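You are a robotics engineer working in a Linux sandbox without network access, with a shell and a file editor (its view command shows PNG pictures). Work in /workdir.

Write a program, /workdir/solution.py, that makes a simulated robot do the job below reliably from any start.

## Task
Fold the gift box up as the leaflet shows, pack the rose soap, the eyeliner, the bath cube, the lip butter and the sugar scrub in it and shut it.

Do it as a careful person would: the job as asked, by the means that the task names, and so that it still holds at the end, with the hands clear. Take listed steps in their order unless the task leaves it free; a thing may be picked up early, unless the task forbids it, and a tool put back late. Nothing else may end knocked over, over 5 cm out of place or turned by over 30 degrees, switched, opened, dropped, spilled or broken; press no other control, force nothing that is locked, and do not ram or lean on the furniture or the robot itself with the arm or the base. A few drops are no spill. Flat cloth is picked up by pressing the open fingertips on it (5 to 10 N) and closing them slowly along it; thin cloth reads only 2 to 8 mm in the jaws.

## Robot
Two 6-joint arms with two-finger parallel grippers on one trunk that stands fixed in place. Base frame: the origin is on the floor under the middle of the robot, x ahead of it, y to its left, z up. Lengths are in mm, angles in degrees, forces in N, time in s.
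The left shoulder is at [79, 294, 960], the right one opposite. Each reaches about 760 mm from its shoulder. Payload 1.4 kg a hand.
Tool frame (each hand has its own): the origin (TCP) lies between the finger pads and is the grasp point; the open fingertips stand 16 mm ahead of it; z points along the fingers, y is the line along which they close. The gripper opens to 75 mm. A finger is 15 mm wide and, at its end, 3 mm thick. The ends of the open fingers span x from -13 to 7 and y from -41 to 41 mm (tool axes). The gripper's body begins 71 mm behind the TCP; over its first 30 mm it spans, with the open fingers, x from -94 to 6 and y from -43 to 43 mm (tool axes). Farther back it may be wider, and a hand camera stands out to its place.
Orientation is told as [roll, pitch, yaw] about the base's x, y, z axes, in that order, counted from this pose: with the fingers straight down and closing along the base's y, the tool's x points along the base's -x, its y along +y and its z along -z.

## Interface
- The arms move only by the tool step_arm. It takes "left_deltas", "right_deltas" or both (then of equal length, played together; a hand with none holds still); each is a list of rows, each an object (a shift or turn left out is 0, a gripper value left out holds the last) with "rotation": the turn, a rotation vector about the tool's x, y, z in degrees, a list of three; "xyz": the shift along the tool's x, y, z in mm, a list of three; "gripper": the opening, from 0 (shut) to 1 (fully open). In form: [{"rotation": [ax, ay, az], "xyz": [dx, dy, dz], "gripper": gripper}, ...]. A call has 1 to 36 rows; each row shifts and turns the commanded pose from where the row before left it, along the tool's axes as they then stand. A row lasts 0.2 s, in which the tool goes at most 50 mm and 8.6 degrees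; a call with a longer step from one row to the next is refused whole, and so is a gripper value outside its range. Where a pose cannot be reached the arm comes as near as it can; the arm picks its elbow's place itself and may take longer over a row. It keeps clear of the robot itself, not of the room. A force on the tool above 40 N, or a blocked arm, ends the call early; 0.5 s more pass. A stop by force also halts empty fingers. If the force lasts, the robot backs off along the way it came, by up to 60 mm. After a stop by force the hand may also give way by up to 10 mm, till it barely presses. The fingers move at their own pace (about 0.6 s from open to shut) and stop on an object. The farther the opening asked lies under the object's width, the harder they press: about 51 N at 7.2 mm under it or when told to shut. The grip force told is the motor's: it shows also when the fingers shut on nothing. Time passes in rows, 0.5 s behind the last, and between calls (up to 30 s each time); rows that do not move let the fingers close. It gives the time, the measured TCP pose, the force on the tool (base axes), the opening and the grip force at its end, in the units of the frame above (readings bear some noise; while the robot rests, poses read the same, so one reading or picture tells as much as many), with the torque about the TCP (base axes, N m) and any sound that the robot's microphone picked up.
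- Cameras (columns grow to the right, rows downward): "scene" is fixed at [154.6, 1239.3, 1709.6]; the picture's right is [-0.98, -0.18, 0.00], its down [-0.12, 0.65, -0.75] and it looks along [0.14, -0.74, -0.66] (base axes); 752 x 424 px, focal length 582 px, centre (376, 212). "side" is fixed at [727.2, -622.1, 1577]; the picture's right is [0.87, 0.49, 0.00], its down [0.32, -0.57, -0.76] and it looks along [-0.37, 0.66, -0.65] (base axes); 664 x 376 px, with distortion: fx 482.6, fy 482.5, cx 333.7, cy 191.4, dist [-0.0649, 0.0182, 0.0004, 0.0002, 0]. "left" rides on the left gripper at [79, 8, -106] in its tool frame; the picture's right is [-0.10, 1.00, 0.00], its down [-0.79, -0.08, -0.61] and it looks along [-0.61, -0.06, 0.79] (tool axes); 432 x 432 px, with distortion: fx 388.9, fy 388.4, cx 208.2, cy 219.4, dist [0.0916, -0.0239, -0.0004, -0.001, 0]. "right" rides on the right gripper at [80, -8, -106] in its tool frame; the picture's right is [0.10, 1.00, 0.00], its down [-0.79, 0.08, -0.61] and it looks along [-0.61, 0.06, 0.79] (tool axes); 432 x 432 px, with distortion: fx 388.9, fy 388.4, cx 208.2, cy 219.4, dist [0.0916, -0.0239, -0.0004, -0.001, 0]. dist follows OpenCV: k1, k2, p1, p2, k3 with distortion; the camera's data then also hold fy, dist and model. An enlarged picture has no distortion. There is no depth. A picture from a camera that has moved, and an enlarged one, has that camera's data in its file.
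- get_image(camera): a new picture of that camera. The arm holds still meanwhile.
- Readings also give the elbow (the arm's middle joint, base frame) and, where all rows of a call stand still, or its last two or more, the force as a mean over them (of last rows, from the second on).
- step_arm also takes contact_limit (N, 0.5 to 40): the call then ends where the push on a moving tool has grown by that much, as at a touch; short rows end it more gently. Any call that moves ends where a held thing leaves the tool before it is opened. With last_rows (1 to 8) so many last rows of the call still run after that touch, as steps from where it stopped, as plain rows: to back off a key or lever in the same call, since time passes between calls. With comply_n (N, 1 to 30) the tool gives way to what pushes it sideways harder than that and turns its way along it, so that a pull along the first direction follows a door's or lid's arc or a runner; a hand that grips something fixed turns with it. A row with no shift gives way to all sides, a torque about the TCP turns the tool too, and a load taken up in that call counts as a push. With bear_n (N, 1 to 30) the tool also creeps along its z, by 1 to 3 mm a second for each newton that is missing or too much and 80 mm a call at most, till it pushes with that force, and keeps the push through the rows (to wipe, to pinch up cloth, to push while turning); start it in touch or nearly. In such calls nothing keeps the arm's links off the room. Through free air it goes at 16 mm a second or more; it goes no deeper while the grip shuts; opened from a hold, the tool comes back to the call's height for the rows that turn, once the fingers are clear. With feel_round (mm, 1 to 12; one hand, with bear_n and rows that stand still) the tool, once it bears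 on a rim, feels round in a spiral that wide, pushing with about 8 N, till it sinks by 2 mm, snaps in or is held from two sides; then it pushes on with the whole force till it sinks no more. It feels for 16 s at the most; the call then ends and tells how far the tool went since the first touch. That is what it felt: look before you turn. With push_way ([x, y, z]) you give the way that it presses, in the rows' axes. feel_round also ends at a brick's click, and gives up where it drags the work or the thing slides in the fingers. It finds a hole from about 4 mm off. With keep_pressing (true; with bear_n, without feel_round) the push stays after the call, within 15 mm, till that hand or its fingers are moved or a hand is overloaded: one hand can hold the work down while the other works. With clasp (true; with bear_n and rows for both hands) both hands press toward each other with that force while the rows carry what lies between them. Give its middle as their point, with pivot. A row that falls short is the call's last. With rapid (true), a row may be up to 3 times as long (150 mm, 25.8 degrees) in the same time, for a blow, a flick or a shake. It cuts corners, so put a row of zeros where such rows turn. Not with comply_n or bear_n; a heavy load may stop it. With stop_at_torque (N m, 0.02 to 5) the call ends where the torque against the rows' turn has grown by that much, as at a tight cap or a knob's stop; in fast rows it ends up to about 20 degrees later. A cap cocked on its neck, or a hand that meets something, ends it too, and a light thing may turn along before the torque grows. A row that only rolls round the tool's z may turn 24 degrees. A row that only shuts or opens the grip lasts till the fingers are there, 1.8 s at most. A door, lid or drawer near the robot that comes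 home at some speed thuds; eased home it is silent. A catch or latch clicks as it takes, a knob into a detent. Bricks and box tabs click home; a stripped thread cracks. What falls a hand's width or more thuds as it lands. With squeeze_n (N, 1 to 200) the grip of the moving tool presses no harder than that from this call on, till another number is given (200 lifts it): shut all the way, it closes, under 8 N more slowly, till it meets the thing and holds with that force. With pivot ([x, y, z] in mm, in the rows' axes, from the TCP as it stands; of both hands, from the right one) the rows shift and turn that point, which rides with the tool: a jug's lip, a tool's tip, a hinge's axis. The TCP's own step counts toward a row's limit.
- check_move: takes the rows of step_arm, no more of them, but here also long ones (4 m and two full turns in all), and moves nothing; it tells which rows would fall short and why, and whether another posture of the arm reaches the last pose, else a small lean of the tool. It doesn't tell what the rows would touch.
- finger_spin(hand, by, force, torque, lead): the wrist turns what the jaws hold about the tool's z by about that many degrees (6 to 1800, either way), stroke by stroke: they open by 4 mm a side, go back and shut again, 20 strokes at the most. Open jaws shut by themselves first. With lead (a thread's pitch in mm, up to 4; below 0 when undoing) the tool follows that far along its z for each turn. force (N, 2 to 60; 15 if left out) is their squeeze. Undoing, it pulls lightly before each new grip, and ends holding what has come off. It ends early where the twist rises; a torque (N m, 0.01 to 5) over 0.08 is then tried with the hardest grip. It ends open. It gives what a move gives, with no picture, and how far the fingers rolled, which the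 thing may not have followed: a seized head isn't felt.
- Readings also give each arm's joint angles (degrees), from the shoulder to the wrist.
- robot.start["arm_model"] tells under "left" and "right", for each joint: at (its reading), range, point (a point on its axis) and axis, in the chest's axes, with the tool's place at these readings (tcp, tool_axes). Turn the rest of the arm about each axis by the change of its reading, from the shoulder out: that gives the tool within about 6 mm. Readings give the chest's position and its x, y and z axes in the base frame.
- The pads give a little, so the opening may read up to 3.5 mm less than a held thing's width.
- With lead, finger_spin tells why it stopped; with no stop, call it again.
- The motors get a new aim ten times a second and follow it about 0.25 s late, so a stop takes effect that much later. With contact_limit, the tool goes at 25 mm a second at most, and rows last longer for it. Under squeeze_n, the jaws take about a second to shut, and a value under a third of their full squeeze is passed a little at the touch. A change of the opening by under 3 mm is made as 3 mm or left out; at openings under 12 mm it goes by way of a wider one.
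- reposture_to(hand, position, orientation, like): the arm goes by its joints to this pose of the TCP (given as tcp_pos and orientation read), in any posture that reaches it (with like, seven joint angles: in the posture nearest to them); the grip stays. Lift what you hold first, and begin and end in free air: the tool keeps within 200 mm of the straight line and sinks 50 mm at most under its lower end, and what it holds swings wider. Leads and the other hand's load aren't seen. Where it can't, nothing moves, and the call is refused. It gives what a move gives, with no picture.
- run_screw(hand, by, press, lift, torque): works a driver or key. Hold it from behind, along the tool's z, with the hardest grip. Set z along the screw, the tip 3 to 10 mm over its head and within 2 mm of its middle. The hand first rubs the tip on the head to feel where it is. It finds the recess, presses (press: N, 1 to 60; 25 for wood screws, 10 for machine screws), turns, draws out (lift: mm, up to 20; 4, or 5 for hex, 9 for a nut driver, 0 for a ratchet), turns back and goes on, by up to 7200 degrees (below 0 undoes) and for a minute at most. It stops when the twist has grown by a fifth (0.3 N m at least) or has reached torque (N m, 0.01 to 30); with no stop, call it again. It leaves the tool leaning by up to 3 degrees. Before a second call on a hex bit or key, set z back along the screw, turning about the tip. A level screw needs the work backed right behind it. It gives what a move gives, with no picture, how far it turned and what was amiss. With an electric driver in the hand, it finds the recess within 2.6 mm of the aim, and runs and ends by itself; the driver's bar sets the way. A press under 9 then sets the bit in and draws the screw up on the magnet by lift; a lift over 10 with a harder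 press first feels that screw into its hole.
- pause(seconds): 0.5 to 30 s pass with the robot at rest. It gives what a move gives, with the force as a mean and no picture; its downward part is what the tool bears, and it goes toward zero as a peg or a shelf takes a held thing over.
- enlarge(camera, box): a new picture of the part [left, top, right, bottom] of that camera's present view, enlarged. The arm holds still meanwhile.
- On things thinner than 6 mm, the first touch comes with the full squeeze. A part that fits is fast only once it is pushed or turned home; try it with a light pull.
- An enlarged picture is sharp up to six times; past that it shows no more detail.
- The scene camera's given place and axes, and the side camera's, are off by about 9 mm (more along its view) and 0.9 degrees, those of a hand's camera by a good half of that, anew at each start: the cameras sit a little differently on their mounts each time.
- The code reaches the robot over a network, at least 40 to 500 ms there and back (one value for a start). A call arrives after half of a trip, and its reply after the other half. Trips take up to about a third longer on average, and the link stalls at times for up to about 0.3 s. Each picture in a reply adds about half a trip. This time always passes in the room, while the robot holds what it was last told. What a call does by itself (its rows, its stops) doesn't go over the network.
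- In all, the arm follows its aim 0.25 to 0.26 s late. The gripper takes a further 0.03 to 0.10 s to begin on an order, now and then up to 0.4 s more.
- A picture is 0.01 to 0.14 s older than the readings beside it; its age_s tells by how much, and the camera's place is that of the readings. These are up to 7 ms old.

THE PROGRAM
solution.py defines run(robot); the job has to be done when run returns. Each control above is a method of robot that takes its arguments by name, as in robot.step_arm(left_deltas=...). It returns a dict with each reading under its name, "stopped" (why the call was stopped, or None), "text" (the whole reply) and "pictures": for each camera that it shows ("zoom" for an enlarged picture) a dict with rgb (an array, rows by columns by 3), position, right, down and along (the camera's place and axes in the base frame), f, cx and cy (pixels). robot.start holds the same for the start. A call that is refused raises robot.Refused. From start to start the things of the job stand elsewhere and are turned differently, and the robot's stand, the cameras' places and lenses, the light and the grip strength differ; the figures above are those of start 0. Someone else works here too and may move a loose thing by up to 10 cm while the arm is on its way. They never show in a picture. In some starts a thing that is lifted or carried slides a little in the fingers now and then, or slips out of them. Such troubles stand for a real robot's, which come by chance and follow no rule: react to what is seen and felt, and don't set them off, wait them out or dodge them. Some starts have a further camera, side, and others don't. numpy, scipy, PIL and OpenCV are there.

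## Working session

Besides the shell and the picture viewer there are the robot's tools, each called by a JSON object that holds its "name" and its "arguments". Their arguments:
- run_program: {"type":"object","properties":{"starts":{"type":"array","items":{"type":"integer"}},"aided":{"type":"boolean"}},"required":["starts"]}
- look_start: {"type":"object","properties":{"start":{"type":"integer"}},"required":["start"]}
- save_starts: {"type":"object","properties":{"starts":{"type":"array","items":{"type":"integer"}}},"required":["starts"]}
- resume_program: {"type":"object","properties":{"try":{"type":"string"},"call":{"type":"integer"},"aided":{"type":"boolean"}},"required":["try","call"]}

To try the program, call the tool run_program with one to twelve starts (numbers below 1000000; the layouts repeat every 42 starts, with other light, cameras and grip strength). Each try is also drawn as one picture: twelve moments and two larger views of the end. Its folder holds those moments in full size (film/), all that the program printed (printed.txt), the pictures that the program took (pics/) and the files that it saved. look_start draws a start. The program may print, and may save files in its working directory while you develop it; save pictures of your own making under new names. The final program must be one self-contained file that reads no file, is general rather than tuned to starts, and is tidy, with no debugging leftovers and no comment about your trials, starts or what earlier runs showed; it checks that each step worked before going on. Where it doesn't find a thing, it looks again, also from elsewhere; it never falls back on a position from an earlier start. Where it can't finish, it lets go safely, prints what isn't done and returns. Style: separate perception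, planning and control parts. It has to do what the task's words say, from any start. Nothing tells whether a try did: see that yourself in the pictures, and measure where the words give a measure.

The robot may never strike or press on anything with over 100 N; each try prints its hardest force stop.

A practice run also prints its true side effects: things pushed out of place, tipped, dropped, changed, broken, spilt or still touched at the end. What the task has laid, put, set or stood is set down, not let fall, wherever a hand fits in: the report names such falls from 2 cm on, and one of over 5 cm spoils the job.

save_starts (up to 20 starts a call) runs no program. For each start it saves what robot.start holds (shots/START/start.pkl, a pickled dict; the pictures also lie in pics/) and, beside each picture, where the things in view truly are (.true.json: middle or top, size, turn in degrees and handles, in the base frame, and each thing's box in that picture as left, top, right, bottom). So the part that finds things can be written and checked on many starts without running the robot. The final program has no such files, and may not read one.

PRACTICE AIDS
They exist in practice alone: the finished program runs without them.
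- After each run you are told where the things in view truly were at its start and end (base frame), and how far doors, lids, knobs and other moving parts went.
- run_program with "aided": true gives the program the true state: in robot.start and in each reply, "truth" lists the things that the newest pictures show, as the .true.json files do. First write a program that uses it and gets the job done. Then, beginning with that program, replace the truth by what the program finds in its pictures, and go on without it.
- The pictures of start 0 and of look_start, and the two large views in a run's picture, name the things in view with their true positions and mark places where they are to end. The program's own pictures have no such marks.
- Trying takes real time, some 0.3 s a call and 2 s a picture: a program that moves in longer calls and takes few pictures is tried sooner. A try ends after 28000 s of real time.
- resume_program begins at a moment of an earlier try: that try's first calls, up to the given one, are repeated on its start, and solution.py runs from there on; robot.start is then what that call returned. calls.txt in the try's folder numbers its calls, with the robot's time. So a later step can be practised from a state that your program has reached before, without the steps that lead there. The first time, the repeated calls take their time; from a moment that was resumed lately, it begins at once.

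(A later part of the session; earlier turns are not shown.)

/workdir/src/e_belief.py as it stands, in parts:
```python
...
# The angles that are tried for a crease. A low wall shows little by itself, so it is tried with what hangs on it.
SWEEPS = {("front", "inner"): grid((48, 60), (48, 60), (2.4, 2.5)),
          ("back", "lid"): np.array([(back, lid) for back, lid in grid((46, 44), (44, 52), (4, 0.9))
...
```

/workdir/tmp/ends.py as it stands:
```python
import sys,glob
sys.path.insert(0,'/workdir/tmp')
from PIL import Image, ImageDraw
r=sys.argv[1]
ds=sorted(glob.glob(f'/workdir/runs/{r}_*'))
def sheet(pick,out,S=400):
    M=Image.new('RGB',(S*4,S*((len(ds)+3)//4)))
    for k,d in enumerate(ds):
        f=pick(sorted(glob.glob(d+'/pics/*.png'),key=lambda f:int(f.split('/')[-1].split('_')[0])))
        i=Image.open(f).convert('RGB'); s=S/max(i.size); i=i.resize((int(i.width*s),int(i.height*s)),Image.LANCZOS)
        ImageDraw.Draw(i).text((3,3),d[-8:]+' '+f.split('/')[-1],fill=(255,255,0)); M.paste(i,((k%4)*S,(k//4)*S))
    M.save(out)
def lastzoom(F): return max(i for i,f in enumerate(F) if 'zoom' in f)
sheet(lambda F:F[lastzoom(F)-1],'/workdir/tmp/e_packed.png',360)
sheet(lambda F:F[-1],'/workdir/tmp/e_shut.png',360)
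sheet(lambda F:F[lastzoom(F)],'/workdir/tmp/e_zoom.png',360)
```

```bash
cd /workdir; cat src/k_hands.py; cat tmp/t131.py; cat tmp/rp.py
```

```text
# ======================================================================================
# Control: arms and cameras
# ======================================================================================

class Trouble(Exception):
    """A step could not be done."""


class Hands:
    """Drives the arms to true poses, and takes pictures."""

    def __init__(self, robot, belief):
        self.robot, self.belief, self.reading = robot, belief, dict(robot.start)
        self.aims = self.postures()
        self.trims = {side: np.zeros(6) for side in SIGN}
        self.jaws = {side: self.width(side) for side in SIGN}
        self.progress, self.clicks = 0, 0
        self.samples = {name: self._view(name, picture) for name, picture in robot.start["pictures"].items()}

    def posture(self, side):
        return np.delete(np.array(self.reading[side + "_joint angles"], float), 2)

    def postures(self):
        return {side: self.posture(side) for side in SIGN}

    def width(self, side):
        return self.reading[side + "_width"]

    def strain(self, side):
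        """The torques with which the joints press on something."""
        return (self.aims[side] - self.trims[side] - self.posture(side)) / MOTOR_GIVE

    def pose(self, side):
        return self.belief.model(side).pose(self.posture(side) - GEAR_GIVE * self.strain(side))

    def step(self, side):
        return Step(self.pose(side), self.jaws[side])

    def picture(self, name, box=None):
        reply = self._call("enlarge", camera=name, box=box) if box else self._call("get_image", camera=name)
        return self._view(name, reply["pictures"]["zoom" if box else name])

    def wait(self, seconds):
        for done in range(0, seconds, 30):
            self._call("pause", seconds=min(seconds - done, 30))

    def travel(self, side, path, opening):
        """Go through free air by way of some postures; tells whether the arm got there."""
        self.trims[side] = np.zeros(6)
        last = path[-1] + ((path[-2] if len(path) > 1 else self.aims[side]) - path[-1]) * 0.03
        if not self._play({side: [(posture, opening) for posture in path[:-1] + [last, path[-1]]]}):
            return False
        self.anchor(side)
        return True

    def anchor(self, side):
        """After a stop the robot may aim elsewhere than it is thought to; a free hand shows where."""
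        for _ in range(2):
            goal = self.aims[side]
            shift, angle = hand_pose(side, goal).gap(hand_pose(side, self.posture(side)))
            if shift > 6 or angle > 2:
                self.aims[side] = self.posture(side)
                self._play({side: [(goal, self.jaws[side])]})

    def follow(self, ways, **options):
        """Take one hand or both through steps, each in a row or more; tells whether they went all the way."""
        return self._play({side: [(self._aim(side, step), step.opening) for step in steps]
                           for side, steps in ways.items()}, **options)

    def insist(self, ways, **options):
        """Like follow, but it goes on where the robot stops because the card has slid in the jaws."""
        idle = {side: [(self.aims[side], self.jaws[side])] for side in SIGN if side not in ways}
        trims, done = dict(self.trims), 0
        for attempt in range(12):
            if not (attempt and idle) or self._play(idle):
                self.trims = dict(trims)
                if self.follow({side: steps[min(done, len(steps) - 1):] for side, steps in ways.items()}, **options):
                    return True
                done += self.progress
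            if "left the tool" not in str(self.reading["stopped"]):
                break
        self.progress = done
        return False

    def move(self, side, step, pace=30.0, **options):
        """Go straight to a step, by `pace` mm a row."""
        start = self.step(side)
        shift, angle = start.pose.gap(step.pose)
        return self.follow({side: start.line(step, int(max(shift / pace, angle / 7)) + 1)}, **options)

    def grip(self, side, opening, **options):
        """Work the jaws while the hand keeps its aim."""
        return self._play({side: [(self.aims[side], opening)] * 3}, **options)

    def settle(self, side, step, tolerance=1.0):
        """Work off what the joints' friction leaves between a free hand and its goal."""
        model = self.belief.model(side)
        goal = model.posture(step.pose, exact=True)
        for _ in range(4):
            shift, angle = model.pose(self.posture(side)).gap(step.pose)
            if shift < tolerance and angle < 0.6 * tolerance:
                break
            trim = self.trims[side] + goal - self.posture(side)
            self.trims[side] = trim / max(np.abs(trim).max() / 3, 1)
            self.follow({side: [step]})

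    def touch(self, side, step):
        """Come down till the hand's contact point lightly touches; tells how much higher than the step it does."""
        above = step.shifted(9 * UP)
        self.move(side, above)
        self.settle(side, above)
        depth = 0.5 + 5 / self.belief.model(side).stiffness(self.posture(side))
        way = above.line(step.shifted(-depth * UP), 4)
        for _ in range(4):
            self.follow({side: way})
            height = self.pose(side).at(step.contact)[2] - step.pose.at(step.contact)[2]
            if self.reading[side + "_wrist_force"][2] > 4:
                break
            way = [way[-1].shifted(-2 * UP)]
        return height

    def _aim(self, side, step):
        model = self.belief.model(side)
        posture = model.posture(step.pose, exact=True)
        aim = posture + model.give(posture, step.force, step.contact) + self.trims[side]
        return np.clip(aim, JOINT_LOW, JOINT_HIGH)

    def _play(self, ways, **options):
        rows, ends = {side: [] for side in ways}, []
        aims, jaws = dict(self.aims), dict(self.jaws)
        for goals in zip(*ways.values()):
            goals = dict(zip(ways, goals))
            for count in itertools.count(1):
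                parts = {side: self._rows(side, aims[side], goal[0], count) for side, goal in goals.items()}
                if all(np.linalg.norm(row["xyz"]) < 48 and np.linalg.norm(row["rotation"]) < 8.4
                       for part in parts.values() for row in part):
                    break
            for side, (aim, opening) in goals.items():
                if abs(opening - ways[side][-1][1]) < 3:
                    opening = ways[side][-1][1]
                if abs(opening - jaws[side]) >= 3 or (opening != jaws[side] and opening in (0, JAWS)):
                    parts[side][0]["gripper"], jaws[side] = float(np.clip(opening / JAWS, 0, 1)), opening
                rows[side] += parts[side]
                aims[side] = aim
            ends.append(len(rows[side]))
        for first in range(0, ends[-1], 36):
            deltas = {side + "_deltas": rows[side][first:first + 36] for side in rows}
            reply = self._call("step_arm", **deltas, **options)
            if reply["stopped"] or "out of reach" in reply["text"]:
                for side in SIGN if reply["stopped"] else ways:
                    self.aims[side], self.trims[side] = self.posture(side), np.zeros(6)
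                self.jaws.update({side: self.width(side) for side in ways})
                row = re.search(r"in row (\d+)", str(reply["stopped"]))
                self.progress = np.searchsorted(ends, first + int(row[1]) if row else ends[-1])
                return False
        self.aims, self.jaws = aims, jaws
        return True

    @staticmethod
    def _rows(side, start, goal, count):
        if np.array_equal(start, goal):
            return [{"xyz": [0.0] * 3, "rotation": [0.0] * 3} for _ in range(count)]
        poses = [hand_pose(side, posture).backed(TIP_AHEAD) for posture in np.linspace(start, goal, count + 1)]
        return [{"xyz": ((b.point - a.point) @ a.axes).tolist(), "rotation": turn_vector(a.axes.T @ b.axes).tolist()}
                for a, b in zip(poses, poses[1:])]

    def _call(self, tool, **arguments):
        reply = getattr(self.robot, tool)(**arguments)
        self.reading.update(reply)
        self.clicks += "".join(re.findall(r"heard:.*", reply["text"])).count("click")
        return reply

    def _view(self, name, picture):
        return View(name, picture, self.postures(), {side: self.width(side) for side in SIGN})
exec(open('/workdir/tmp/rp.py').read())
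R=Run('065_start722'); B=R.calibrate(); print(bstr(B))
B.expect({**{n:(85,4) for n in SIDES+EARS},'front':(3,3),'top':(3,2),'inner':(18,5)},place=np.array([483,139,20.]),shift=15)
for f in R.between(450,468): print(f,'%.2f'%B.update(R.view(f)),bstr(B))
pickle.dump((B.mean,B.covariance),open('/workdir/tmp/b722.pkl','wb'))
for locked in (True,False):
    C=copy.deepcopy(B)
    C.expect({name: (angle, 3) for name, angle in zip(FRONT_WALL + SIDES, ROLL[-1][:3] + (88,) * 4)})
    C.expect(dict(zip(FRONT_WALL,((90, 2), (90, 2), (90, 2)) if locked else ((55, 20), (27, 5), (68, 20)))))
    ims=[]
    for f in R.between(516,540):
        v=R.view(f); s=C.update(v); print(locked,f,'%.2f'%s,bstr(C),C.doubts()[:6]); ims.append(draw(C,v,'%.2f'%s))
    montage(ims,4,'/workdir/tmp/m%d.png'%locked)
# replay the pictures of a clean run
exec(open('/workdir/tmp/lib.py').read())
import json,os
class Run:
    def __init__(s,run):
        s.d='/workdir/runs/'+run; st=start(int(run.split('start')[1])); s.st=st
        s.q0={k:np.delete(np.array(st[k+'_joint angles'],float),2) for k in SIGN}
        s.mount={k:View(k,st['pictures'][k],s.q0,{k:75 for k in SIGN}).mount for k in SIGN}
        s.files=sorted([f[:-4] for f in os.listdir(s.d+'/pics') if f.endswith('png')],key=lambda f:int(f.split('_')[0]))
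    def view(s,f,opening=75):
        p={k:(np.array(v) if isinstance(v,list) else v) for k,v in json.load(open(f'{s.d}/pics/{f}.json')).items()}
        p['rgb']=np.array(Image.open(f'{s.d}/pics/{f}.png').convert('RGB')); n=f.split('_')[1].replace('zoom','scene')
        q={k:PARKED for k in SIGN}
        if n in SIGN:
            c=Camera.of(p); ax=c.axes@s.mount[n].axes.T
            u,_,vt=np.linalg.svd(ax); ax=u@vt
            q[n]=solve_joints(n,Pose(c.position-ax@s.mount[n].point,ax))
        v=View(n,p,q,{k:opening for k in SIGN}); v.raw=p['rgb']; v.f=f
        return v
    def between(s,a,b): return [f for f in s.files if a<=int(f.split('_')[0])<=b]
    def calibrate(s):
        B=Belief(); v=s.view('001_scene'); B.find_blank(v); 
        for f in ['001_scene']+s.between(5,40): B.update(s.view(f))
        return B
def draw(B,v,label=''):
    cam=B.camera(v); im=v.raw.copy(); B.mask(v); e,px,_,_=Edges.of(B.box,cam.position).seen(v,cam)
    for p in px: cv2.circle(im,p.astype(int),1,(0,255,0),-1)
    cv2.putText(im,v.f+' '+label,(3,14),0,0.5,(255,255,0)); return cv2.resize(im,(432,im.shape[0]*432//im.shape[1]),interpolation=cv2.INTER_AREA)
def bstr(B): return '%s '%B.box.place+' '.join('%s=%.0f~%.0f'%(''.join(w[0] for w in n.split()) if ' ' in n else n[:3],B.box[n],B.spread(n)) for n in NAMES[1:] if abs(B.box[n])>3 or B.spread(n)>3)
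```

```bash
cd /workdir; sed -i 's/grid((48, 60), (48, 60), (2.4, 2.5))/grid((48, 60), (48, 60), (3, 2))/' src/e_belief.py; time python3 tmp/t131.py 2>&1 | cut -c1-220; cat dev2/harness.py
```

```text
[395.8 254.2  40.6] 
450_zoom 0.00 [483. 139.  20.] inn=18~5 rs=85~4 ls=85~4 rfe=85~4 lfe=85~4 rbe=85~4 lbe=85~4
452_left 0.73 [476.9 138.2  20.5] top=3~2 inn=19~4 rs=82~1 ls=85~1 rfe=83~2 lfe=87~2 rbe=85~4 lbe=85~1
454_left 0.71 [482.3 137.7  20.3] fro=3~2 top=3~2 inn=19~4 rs=81~1 ls=85~1 rfe=83~1 lfe=87~2 rbe=79~1 lbe=84~1
465_zoom 0.00 [482.3 137.7  20.3] fro=3~2 top=3~2 inn=19~4 rs=81~1 ls=85~1 rfe=83~1 lfe=87~2 rbe=79~1 lbe=84~1
468_right 0.65 [480.6 134.4  19.8] top=3~2 inn=20~3 rs=81~1 ls=84~0 rfe=83~1 lfe=88~1 rbe=79~1 lbe=84~1 rw=0~15
True 516_zoom 0.00 [480.6 134.4  19.8] fro=90~2 top=90~2 inn=90~2 rs=88~3 ls=88~3 rfe=88~3 lfe=88~3 rbe=79~1 lbe=84~1 rw=0~15 [11.3 11.3  4.   2.   2.   2. ]
True 518_left 0.58 [480.6 134.4  19.8] fro=90~2 top=90~2 inn=90~2 rs=88~3 ls=88~3 rfe=88~3 lfe=88~3 rbe=79~1 lbe=84~1 rw=0~15 [11.3 11.3  4.   2.   2.   2. ]
True 520_right 0.68 [474.2 146.3  19.2] fro=90~2 top=90~2 inn=90~2 rs=88~1 ls=85~1 rfe=88~3 lfe=88~3 rbe=79~15 lbe=84~1 rw=0~15 [1.4 1.8 0.4 1.5 2.  2. ]
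True 522_left 0.48 [474.2 146.3  19.2] fro=90~2 top=90~2 inn=90~2 rs=88~1 ls=85~1 rfe=88~3 lfe=88~3 rbe=79~15 lbe=84~1 rw=0~15 [1.4 1.8 0.4 1.5 2.  2. ]
True 524_right 0.49 [474.2 146.3  19.2] fro=90~2 top=90~2 inn=90~2 rs=88~1 ls=85~1 rfe=88~3 lfe=88~3 rbe=79~15 lbe=84~1 rw=0~15 [1.4 1.8 0.4 1.5 2.  2. ]
True 528_zoom 0.00 [474.2 146.3  19.2] fro=90~2 top=90~2 inn=90~2 rs=88~1 ls=85~1 rfe=88~3 lfe=88~3 rbe=79~15 lbe=84~1 rw=0~15 [1.4 1.8 0.4 1.5 2.  2. ]
True 530_left 0.58 [474.2 146.3  19.2] fro=90~2 top=90~2 inn=90~2 rs=88~1 ls=85~1 rfe=88~3 lfe=88~3 rbe=79~15 lbe=84~1 rw=0~15 [1.4 1.8 0.4 1.5 2.  2. ]
True 532_left 0.64 [474.4 146.2  19.1] fro=90~1 top=90~2 inn=90~2 rs=88~1 ls=86~0 rfe=88~3 lfe=88~3 rbe=79~15 lbe=84~1 rw=0~15 [0.8 1.4 0.2 1.3 2.  2. ]
True 534_left 0.61 [474.6 145.9  19.1] fro=90~1 top=90~2 inn=90~2 rs=88~1 ls=86~0 rfe=88~3 lfe=88~3 rbe=79~15 lbe=84~1 rw=0~15 [0.7 1.3 0.2 1.3 2.  2. ]
True 536_left 0.55 [474.6 145.9  19.1] fro=90~1 top=90~2 inn=90~2 rs=88~1 ls=86~0 rfe=88~3 lfe=88~3 rbe=79~15 lbe=84~1 rw=0~15 [0.7 1.3 0.2 1.3 2.  2. ]
True 539_zoom 0.00 [474.6 145.9  19.1] fro=90~1 top=90~2 inn=90~2 rs=88~1 ls=86~0 rfe=88~3 lfe=88~3 rbe=79~15 lbe=84~1 rw=0~15 [0.7 1.3 0.2 1.3 2.  2. ]
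False 516_zoom 0.00 [480.6 134.4  19.8] fro=55~20 top=27~5 inn=68~20 rs=88~3 ls=88~3 rfe=88~3 lfe=88~3 rbe=79~1 lbe=84~1 rw=0~15 [11.3 11.3  4.  20.   5.  20. ]
False 518_left 0.84 [481.4 126.5  19.2] fro=52~2 top=27~4 inn=88~4 rs=88~1 ls=85~0 rfe=89~1 lfe=88~3 rbe=78~0 lbe=84~1 rw=4~3 [0.8 0.9 0.2 1.9 3.6 3.6]
False 520_right 0.88 [481.4 127.1  19.2] fro=53~1 top=28~3 inn=87~3 rs=88~1 ls=85~0 rfe=88~1 lfe=88~3 rbe=78~0 lbe=84~1 rw=4~3 [0.6 0.6 0.1 1.  3.5 3.3]
False 522_left 0.85 [480.8 126.5  19.2] fro=53~1 top=29~3 inn=86~3 rs=88~0 ls=85~0 rfe=89~1 lfe=90~2 rbe=78~0 lbe=84~0 rw=3~2 [0.5 0.5 0.1 1.  3.4 3.1]
False 524_right 0.82 [480.7 126.6  19.2] fro=53~1 top=29~3 inn=84~3 rs=88~0 ls=85~0 rfe=89~1 lfe=89~2 rbe=78~0 lbe=84~0 rw=3~2 [0.4 0.4 0.1 0.7 3.1 2.9]
False 528_zoom 0.00 [480.7 126.6  19.2] fro=53~1 top=29~3 inn=84~3 rs=88~0 ls=85~0 rfe=89~1 lfe=89~2 rbe=78~0 lbe=84~0 rw=3~2 [0.4 0.4 0.1 0.7 3.1 2.9]
False 530_left 0.80 [481.  127.1  19.2] fro=53~1 top=29~3 inn=84~3 rs=88~0 ls=85~0 rfe=89~1 lfe=90~1 rbe=78~0 lbe=84~0 rw=3~2 [0.4 0.4 0.1 0.6 3.  2.8]
False 532_left 0.91 [481.  127.1  19.2] fro=54~1 top=29~3 inn=84~3 rs=88~0 ls=85~0 rfe=89~1 lfe=90~1 rbe=78~0 lbe=84~0 rw=3~2 [0.3 0.4 0.1 0.5 3.  2.8]
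False 534_left 0.89 [481.1 127.1  19.2] fro=54~1 top=30~3 inn=84~3 rs=88~0 ls=85~0 rfe=89~15 lfe=90~1 rbe=78~0 lbe=84~0 rw=3~2 [0.3 0.3 0.1 0.5 2.9 2.7]
False 536_left 0.87 [481.2 127.1  19.2] fro=53~1 top=30~3 inn=83~3 rs=88~0 ls=85~0 rfe=89~15 lfe=90~1 rbe=78~0 lbe=84~0 rw=4~2 [0.3 0.3 0.1 0.5 2.7 2.6]
False 539_zoom 0.00 [481.2 127.1  19.2] fro=53~1 top=30~3 inn=83~3 rs=88~0 ls=85~0 rfe=89~15 lfe=90~1 rbe=78~0 lbe=84~0 rw=4~2 [0.3 0.3 0.1 0.5 2.7 2.6]


# ---------------- dev harness ----------------
import pickle, time, traceback, sys
np.set_printoptions(precision=1, suppress=True, linewidth=200)
LOGF = open('log.txt', 'w'); say = print
def print(*a): say(*a, file=LOGF, flush=True)
DEV = dict(calls=0, views=[], marks={}, log=[], truth={})
def tname(n): return n.replace('gift box ','').replace(' wall','').replace('wall ','').replace('lid wing','wing').replace('lid flap','tuck')
def short(n): return ''.join(w[0] for w in n.split()) if ' ' in n else n[:3]
_call0 = Hands._call
def _call(self, tool, **a):
    if self.reading['time'] > 3200: raise RuntimeError('dev time limit')
    r = _call0(self, tool, **a); DEV['calls'] += 1
    for t in r.get('truth') or []: DEV['truth'][tname(t['name'])] = dict(t, call=DEV['calls'])
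    DEV['log'].append(dict(call=DEV['calls'], tool=tool, r={k: v for k, v in self.reading.items() if k not in ('pictures', 'arm_model')}))
    if r.get('stopped') or 'out of reach' in r.get('text', ''): print('  STOP', DEV['calls'], str(r['stopped'])[:90], [x[:150] for x in r['text'].split('\n') if 'reach' in x])
    snd = [x for x in r.get('text', '').split('\n') if any(w in x.lower() for w in ('sound', 'click', 'thud', 'heard'))]
    if snd: print('  SOUND', DEV['calls'], snd)
    return r
Hands._call = _call
def tangles(): return {n: t['now'] for n, t in DEV['truth'].items() if 'now' in t}
def tplace():
    g = DEV['truth'].get('gift box'); return np.array([*g['centre'][:2], g['yaw']]) if g else np.zeros(3)
def tstr():
    g = DEV['truth'].get('gift box')
    if not g: return ''
    return '%d,%d,%d%s ' % (*tplace(), ' T%d' % g['tilt'] if g['tilt'] else '') + ' '.join('%s=%.0f%s' % (short(n), a, '' if DEV['truth'][n]['call'] == DEV['calls'] else '?') for n, a in sorted(tangles().items()) if abs(a) > 1.5 and (DEV['truth'][n]['call'] == DEV['calls'] or VERBOSE > 1))
def show(job, side, tag=''):
    h = job.hands; P = h.pose(side); p = job.box.local(P.point); y = P.axes[:, 1]
    print(' ', tag, '#%d t%.0f' % (DEV['calls'], h.reading['time']), side[0], p, 'tilt%.1f' % np.degrees(np.arcsin(y[2] * np.sign(y @ (P.point - job.box.centre)))), 'F', np.round(h.reading[side + '_wrist_force']).astype(int), 'w%.1f/%.0f g%.0f' % (h.width(side), h.jaws[side], h.reading[side + '_grip_force']), '|', tstr())
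VERBOSE = 1
JOB = []
_follow0 = Hands.follow
def _follow(self, ways, **k):
    r = _follow0(self, ways, **k)
    if JOB and VERBOSE > 0 and max(map(len, ways.values())) > 2:
        for side in ways: show(JOB[0], side, sys._getframe(1).f_code.co_name[:6])
    return r
Hands.follow = _follow
_play0 = Hands._play
def _play(self, ways, **k):
    r = _play0(self, ways, **k)
    if not r and 'body' in self.reading['text']:
        for side, w in ways.items():
            d = np.array([beyond_trunk(arm_spheres(side, a, o))[~UPPER_ARM] - RADII[~UPPER_ARM] for a, o in w]); i = d.min(0).argmin()
            print('   trunk', d.min(1), 'sphere', (SPHERE_CENTRE[~UPPER_ARM][i] - ZERO_HAND.point) @ ZERO_HAND.axes, SPHERE_LINK[~UPPER_ARM][i], 'aim', w[-1][0])
    return r
Hands._play = _play
_view0 = Hands._view
def _view(self, name, picture):
    v = _view0(self, name, picture); v.call = DEV['calls']; v.meta = {k: x for k, x in picture.items() if k != 'rgb'}; v.jpg = cv2.imencode('.png', picture['rgb'])[1]
    return v
Hands._view = _view
_update0 = Belief.update
def _update(self, view, *a, **k):
    rec = dict(call=view.call, name=view.name, meta=view.meta, png=view.jpg, postures=view.postures, openings=view.openings, mean=self.mean.copy(), cov=self.covariance.copy(), args=(a, k), group=DEV.get('group'), truth=copy.deepcopy(DEV['truth']))
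    DEV['views'].append(rec); s = _update0(self, view, *a, **k); rec['after'] = self.mean.copy(); rec['share'] = s
    if VERBOSE > 0:
        T = tangles(); d = ' '.join('%s%+.0f' % (short(n), self.box[n] - T[n]) for n in T if n in INDEX and DEV['truth'][n]['call'] == DEV['calls'] and abs(self.box[n] - T[n]) > 4)
        print('  look #%d %s %.2f' % (view.call, view.name, s), self.box.place - tplace(), d)
    return s
Belief.update = _update
def mark(job, tag, quiet=False):
    h = job.hands
    DEV['marks'][DEV['calls']] = pickle.dumps(dict(tag=tag, mean=job.belief.mean, cov=job.belief.covariance, aims=h.aims, trims=h.trims, jaws=h.jaws, truth=DEV['truth'],
        reading={k: v for k, v in h.reading.items() if k not in ('pictures', 'arm_model', 'truth')}, start=DEV['start'],
        gifts=[dict(vars(g)) for g in job.gifts], table=job.table and job.table.reaches, job={k: v for k, v in vars(job).items() if k not in ('belief', 'hands', 'gifts', 'table') and not callable(v)}))
    if quiet: return print('  mark', DEV['calls'])
    print('MARK', tag, DEV['calls'], 't%.0f' % h.reading['time'], 'wall%.0f cpu%.0f' % (time.time() - T0, time.process_time()), tstr())
T0 = time.time()
class _Start:
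    def __init__(s, robot, start): s.robot, s.start, s.Refused = robot, start, robot.Refused
    def __getattr__(s, k): return getattr(s.robot, k)
def begin(robot, cls):
    if RESUME is None:
        st = robot.start
        DEV['start'] = {**{k: v for k, v in st.items() if k not in ('pictures', 'arm_model', 'truth')}, 'pictures': {n: {**p, 'rgb': p['rgb'].shape} for n, p in st['pictures'].items()}}
        for t in st.get('truth') or []: DEV['truth'][tname(t['name'])] = dict(t, call=0)
        return cls(robot)
    R = pickle.loads(RESUME[1]); DEV['calls'] = RESUME[0]; DEV['start'] = R['start']; DEV['truth'] = R['truth']
    job = cls(_Start(robot, {**R['start'], 'pictures': {n: {**p, 'rgb': np.zeros(p['rgb'], np.uint8)} for n, p in R['start']['pictures'].items()}}))
    h = job.hands; h.reading.update(R['reading']); h.reading.update(robot.start); h.aims, h.trims, h.jaws = R['aims'], R['trims'], R['jaws']
    job.belief.mean, job.belief.covariance = R['mean'], R['cov']; vars(job).update(R['job'])
    job.table = Table.__new__(Table); job.table.reaches = R['table']
    for g, d in zip(job.gifts, R['gifts']): vars(g).update(d)
    return job
def true_gifts(job):
    for g in job.gifts:
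        t = DEV['truth'].get(g.name)
        if t: g.place = np.array([*t['centre'][:2], t['yaw']]) + np.r_[(job.box.place - tplace())[:2], 0]; g.level = t['foot_top_z'][0]
def true_angles(job, spread=2):
    for n, a in tangles().items():
        if n in INDEX and abs(job.box[n] - a) > 1.5 and DEV['truth'][n]['call'] == DEV['calls']: job.belief.expect_angle(n, a, spread)
def dump():
    pickle.dump({k: DEV[k] for k in ('views', 'marks', 'log')}, open('dev.pkl', 'wb'))
def wrap_run(body, cls):
    def run(robot):
        try: JOB.append(begin(robot, cls)); body(JOB[0])
        except Exception: print(traceback.format_exc()); say(traceback.format_exc()[-300:])
        finally: dump()
    return run
def snap(job, name, tag, box=None):
    h = job.hands; r = h._call('enlarge', camera=name, box=box) if box else h._call('get_image', camera=name)
    DEV['snaps'] = DEV.get('snaps', 0) + 1
    cv2.imwrite('s%03d_%s.png' % (DEV['snaps'], tag), r['pictures']['zoom' if box else name]['rgb'][..., ::-1])
real	0m11.009s
user	0m12.955s
sys	0m0.228s
```

```bash
cd /workdir; python3 tmp/ends.py 065; ls -la tmp/e_*.png
```

```text
-rw-r--r-- 1 agent agent 2092578 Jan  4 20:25 tmp/e_packed.png
-rw-r--r-- 1 agent agent 2141781 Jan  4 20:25 tmp/e_shut.png
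-rw-r--r-- 1 agent agent 1211404 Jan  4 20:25 tmp/e_zoom.png
```

View /workdir/tmp/e_packed.png

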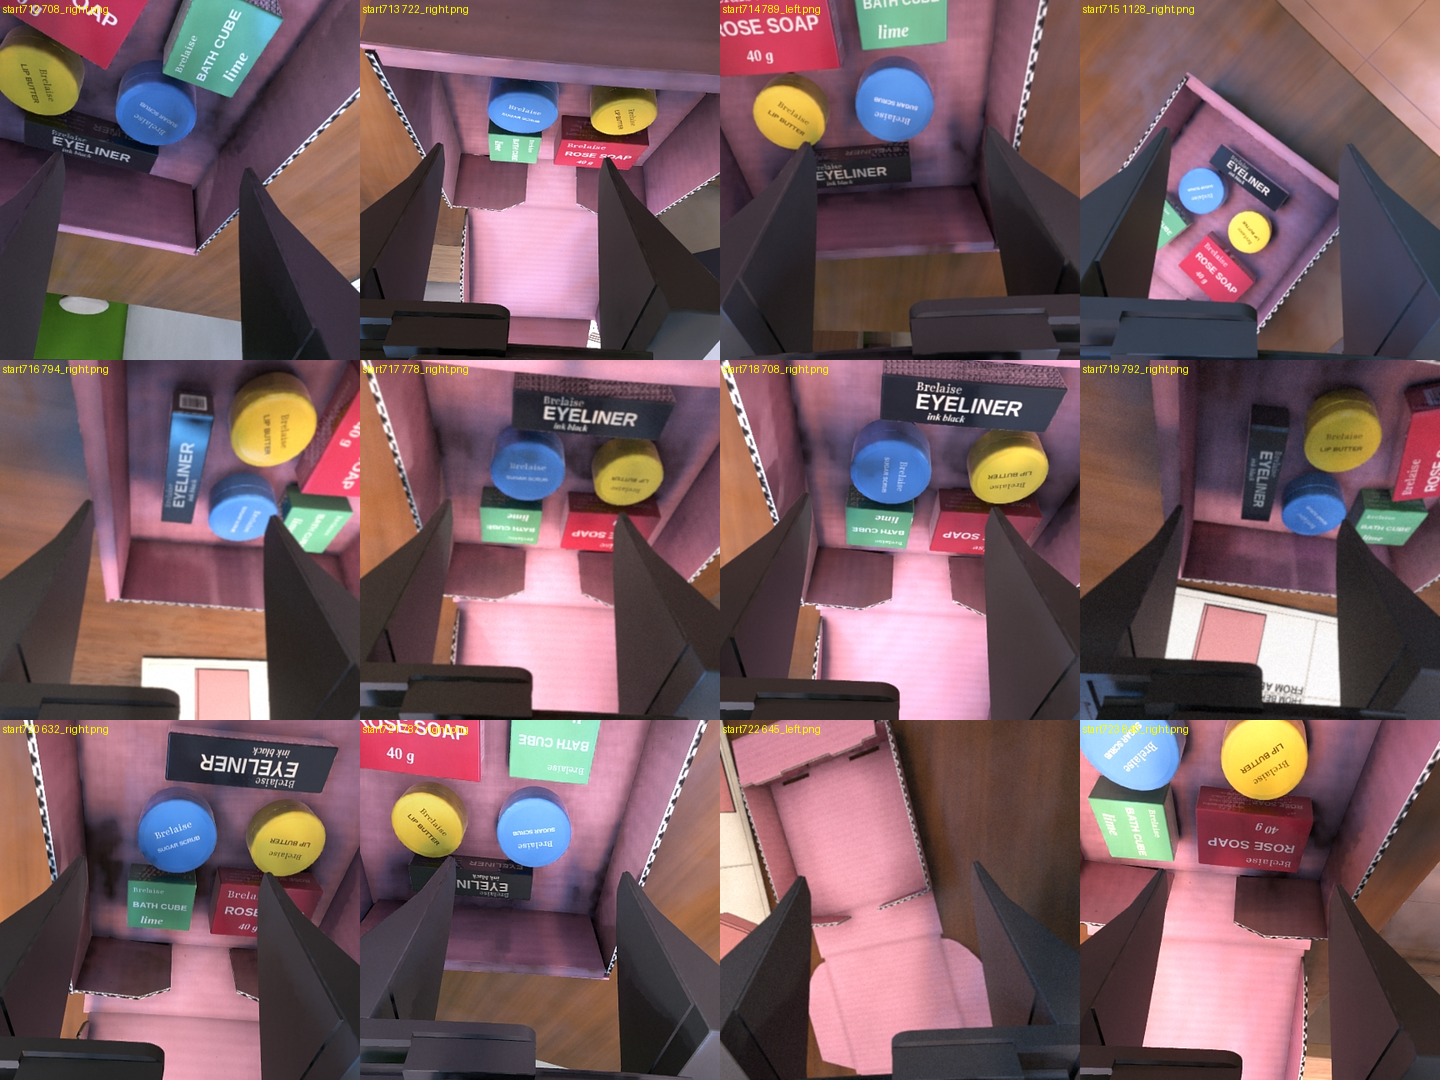

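View /workdir/tmp/e_zoom.png

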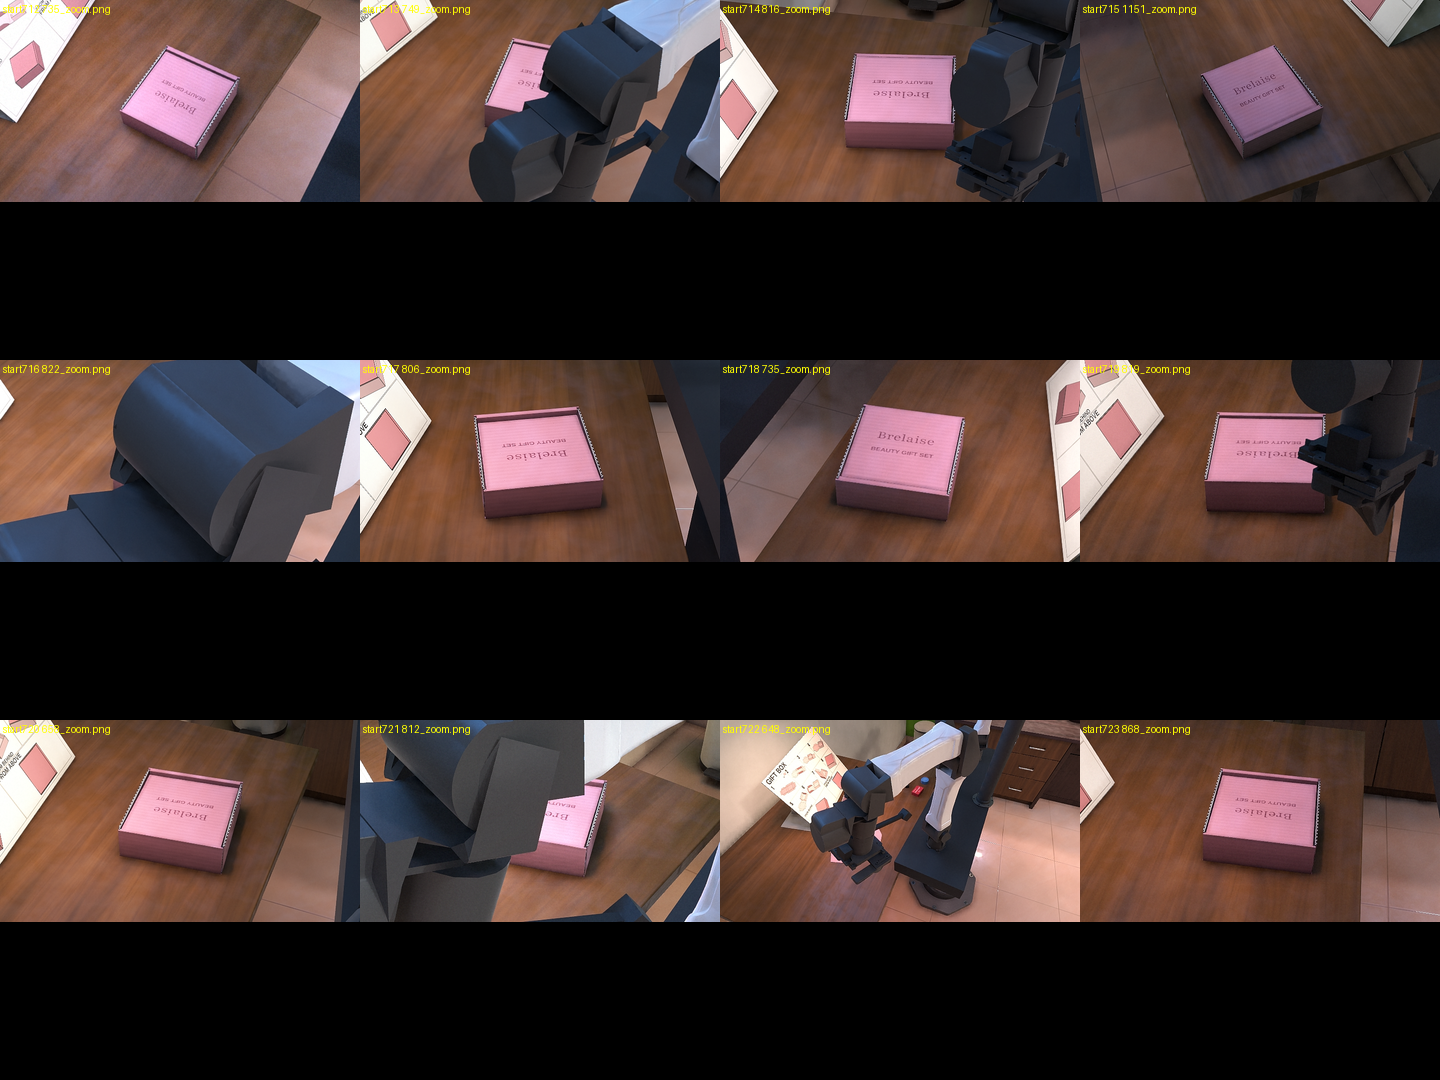

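```bash
cd /workdir; ls runs/065_start715; head -c 600 runs/065_start715/calls.txt; echo; grep -n -i "stop\|force\|reach" runs/065_start715/calls.txt | cut -c1-220 | head -30; for s in 712 718 723; do echo $s; grep -n -i "stop\|reach" runs/065_start$s/calls.txt | cut -c1-200 | head; done
```

```text
calls.txt
film
film.png
pics
printed.txt
solution.py
1 0.3 s get_image
2 0.9 s get_image
3 1.6 s get_image
4 2.2 s get_image
5 6.9 s step_arm
6 7.4 s get_image
7 13.5 s step_arm
8 13.9 s get_image
9 16.9 s step_arm
10 17.4 s get_image
11 20.8 s step_arm
12 21.2 s get_image
13 24.9 s step_arm
14 25.4 s get_image
15 27.9 s step_arm
16 28.3 s get_image
17 32.1 s step_arm
18 36.3 s step_arm
19 36.7 s get_image
20 41.4 s step_arm
21 41.8 s get_image
22 44.0 s step_arm
23 44.5 s get_image
24 48.3 s step_arm
25 48.7 s get_image
26 51.0 s step_arm
27 51.4 s get_image
28 57.6 s step_arm
29 58.0 s get_image
30 65.0 s step_arm
31 65.3 s enlarge
32 66.1 s g
712
718
723
```

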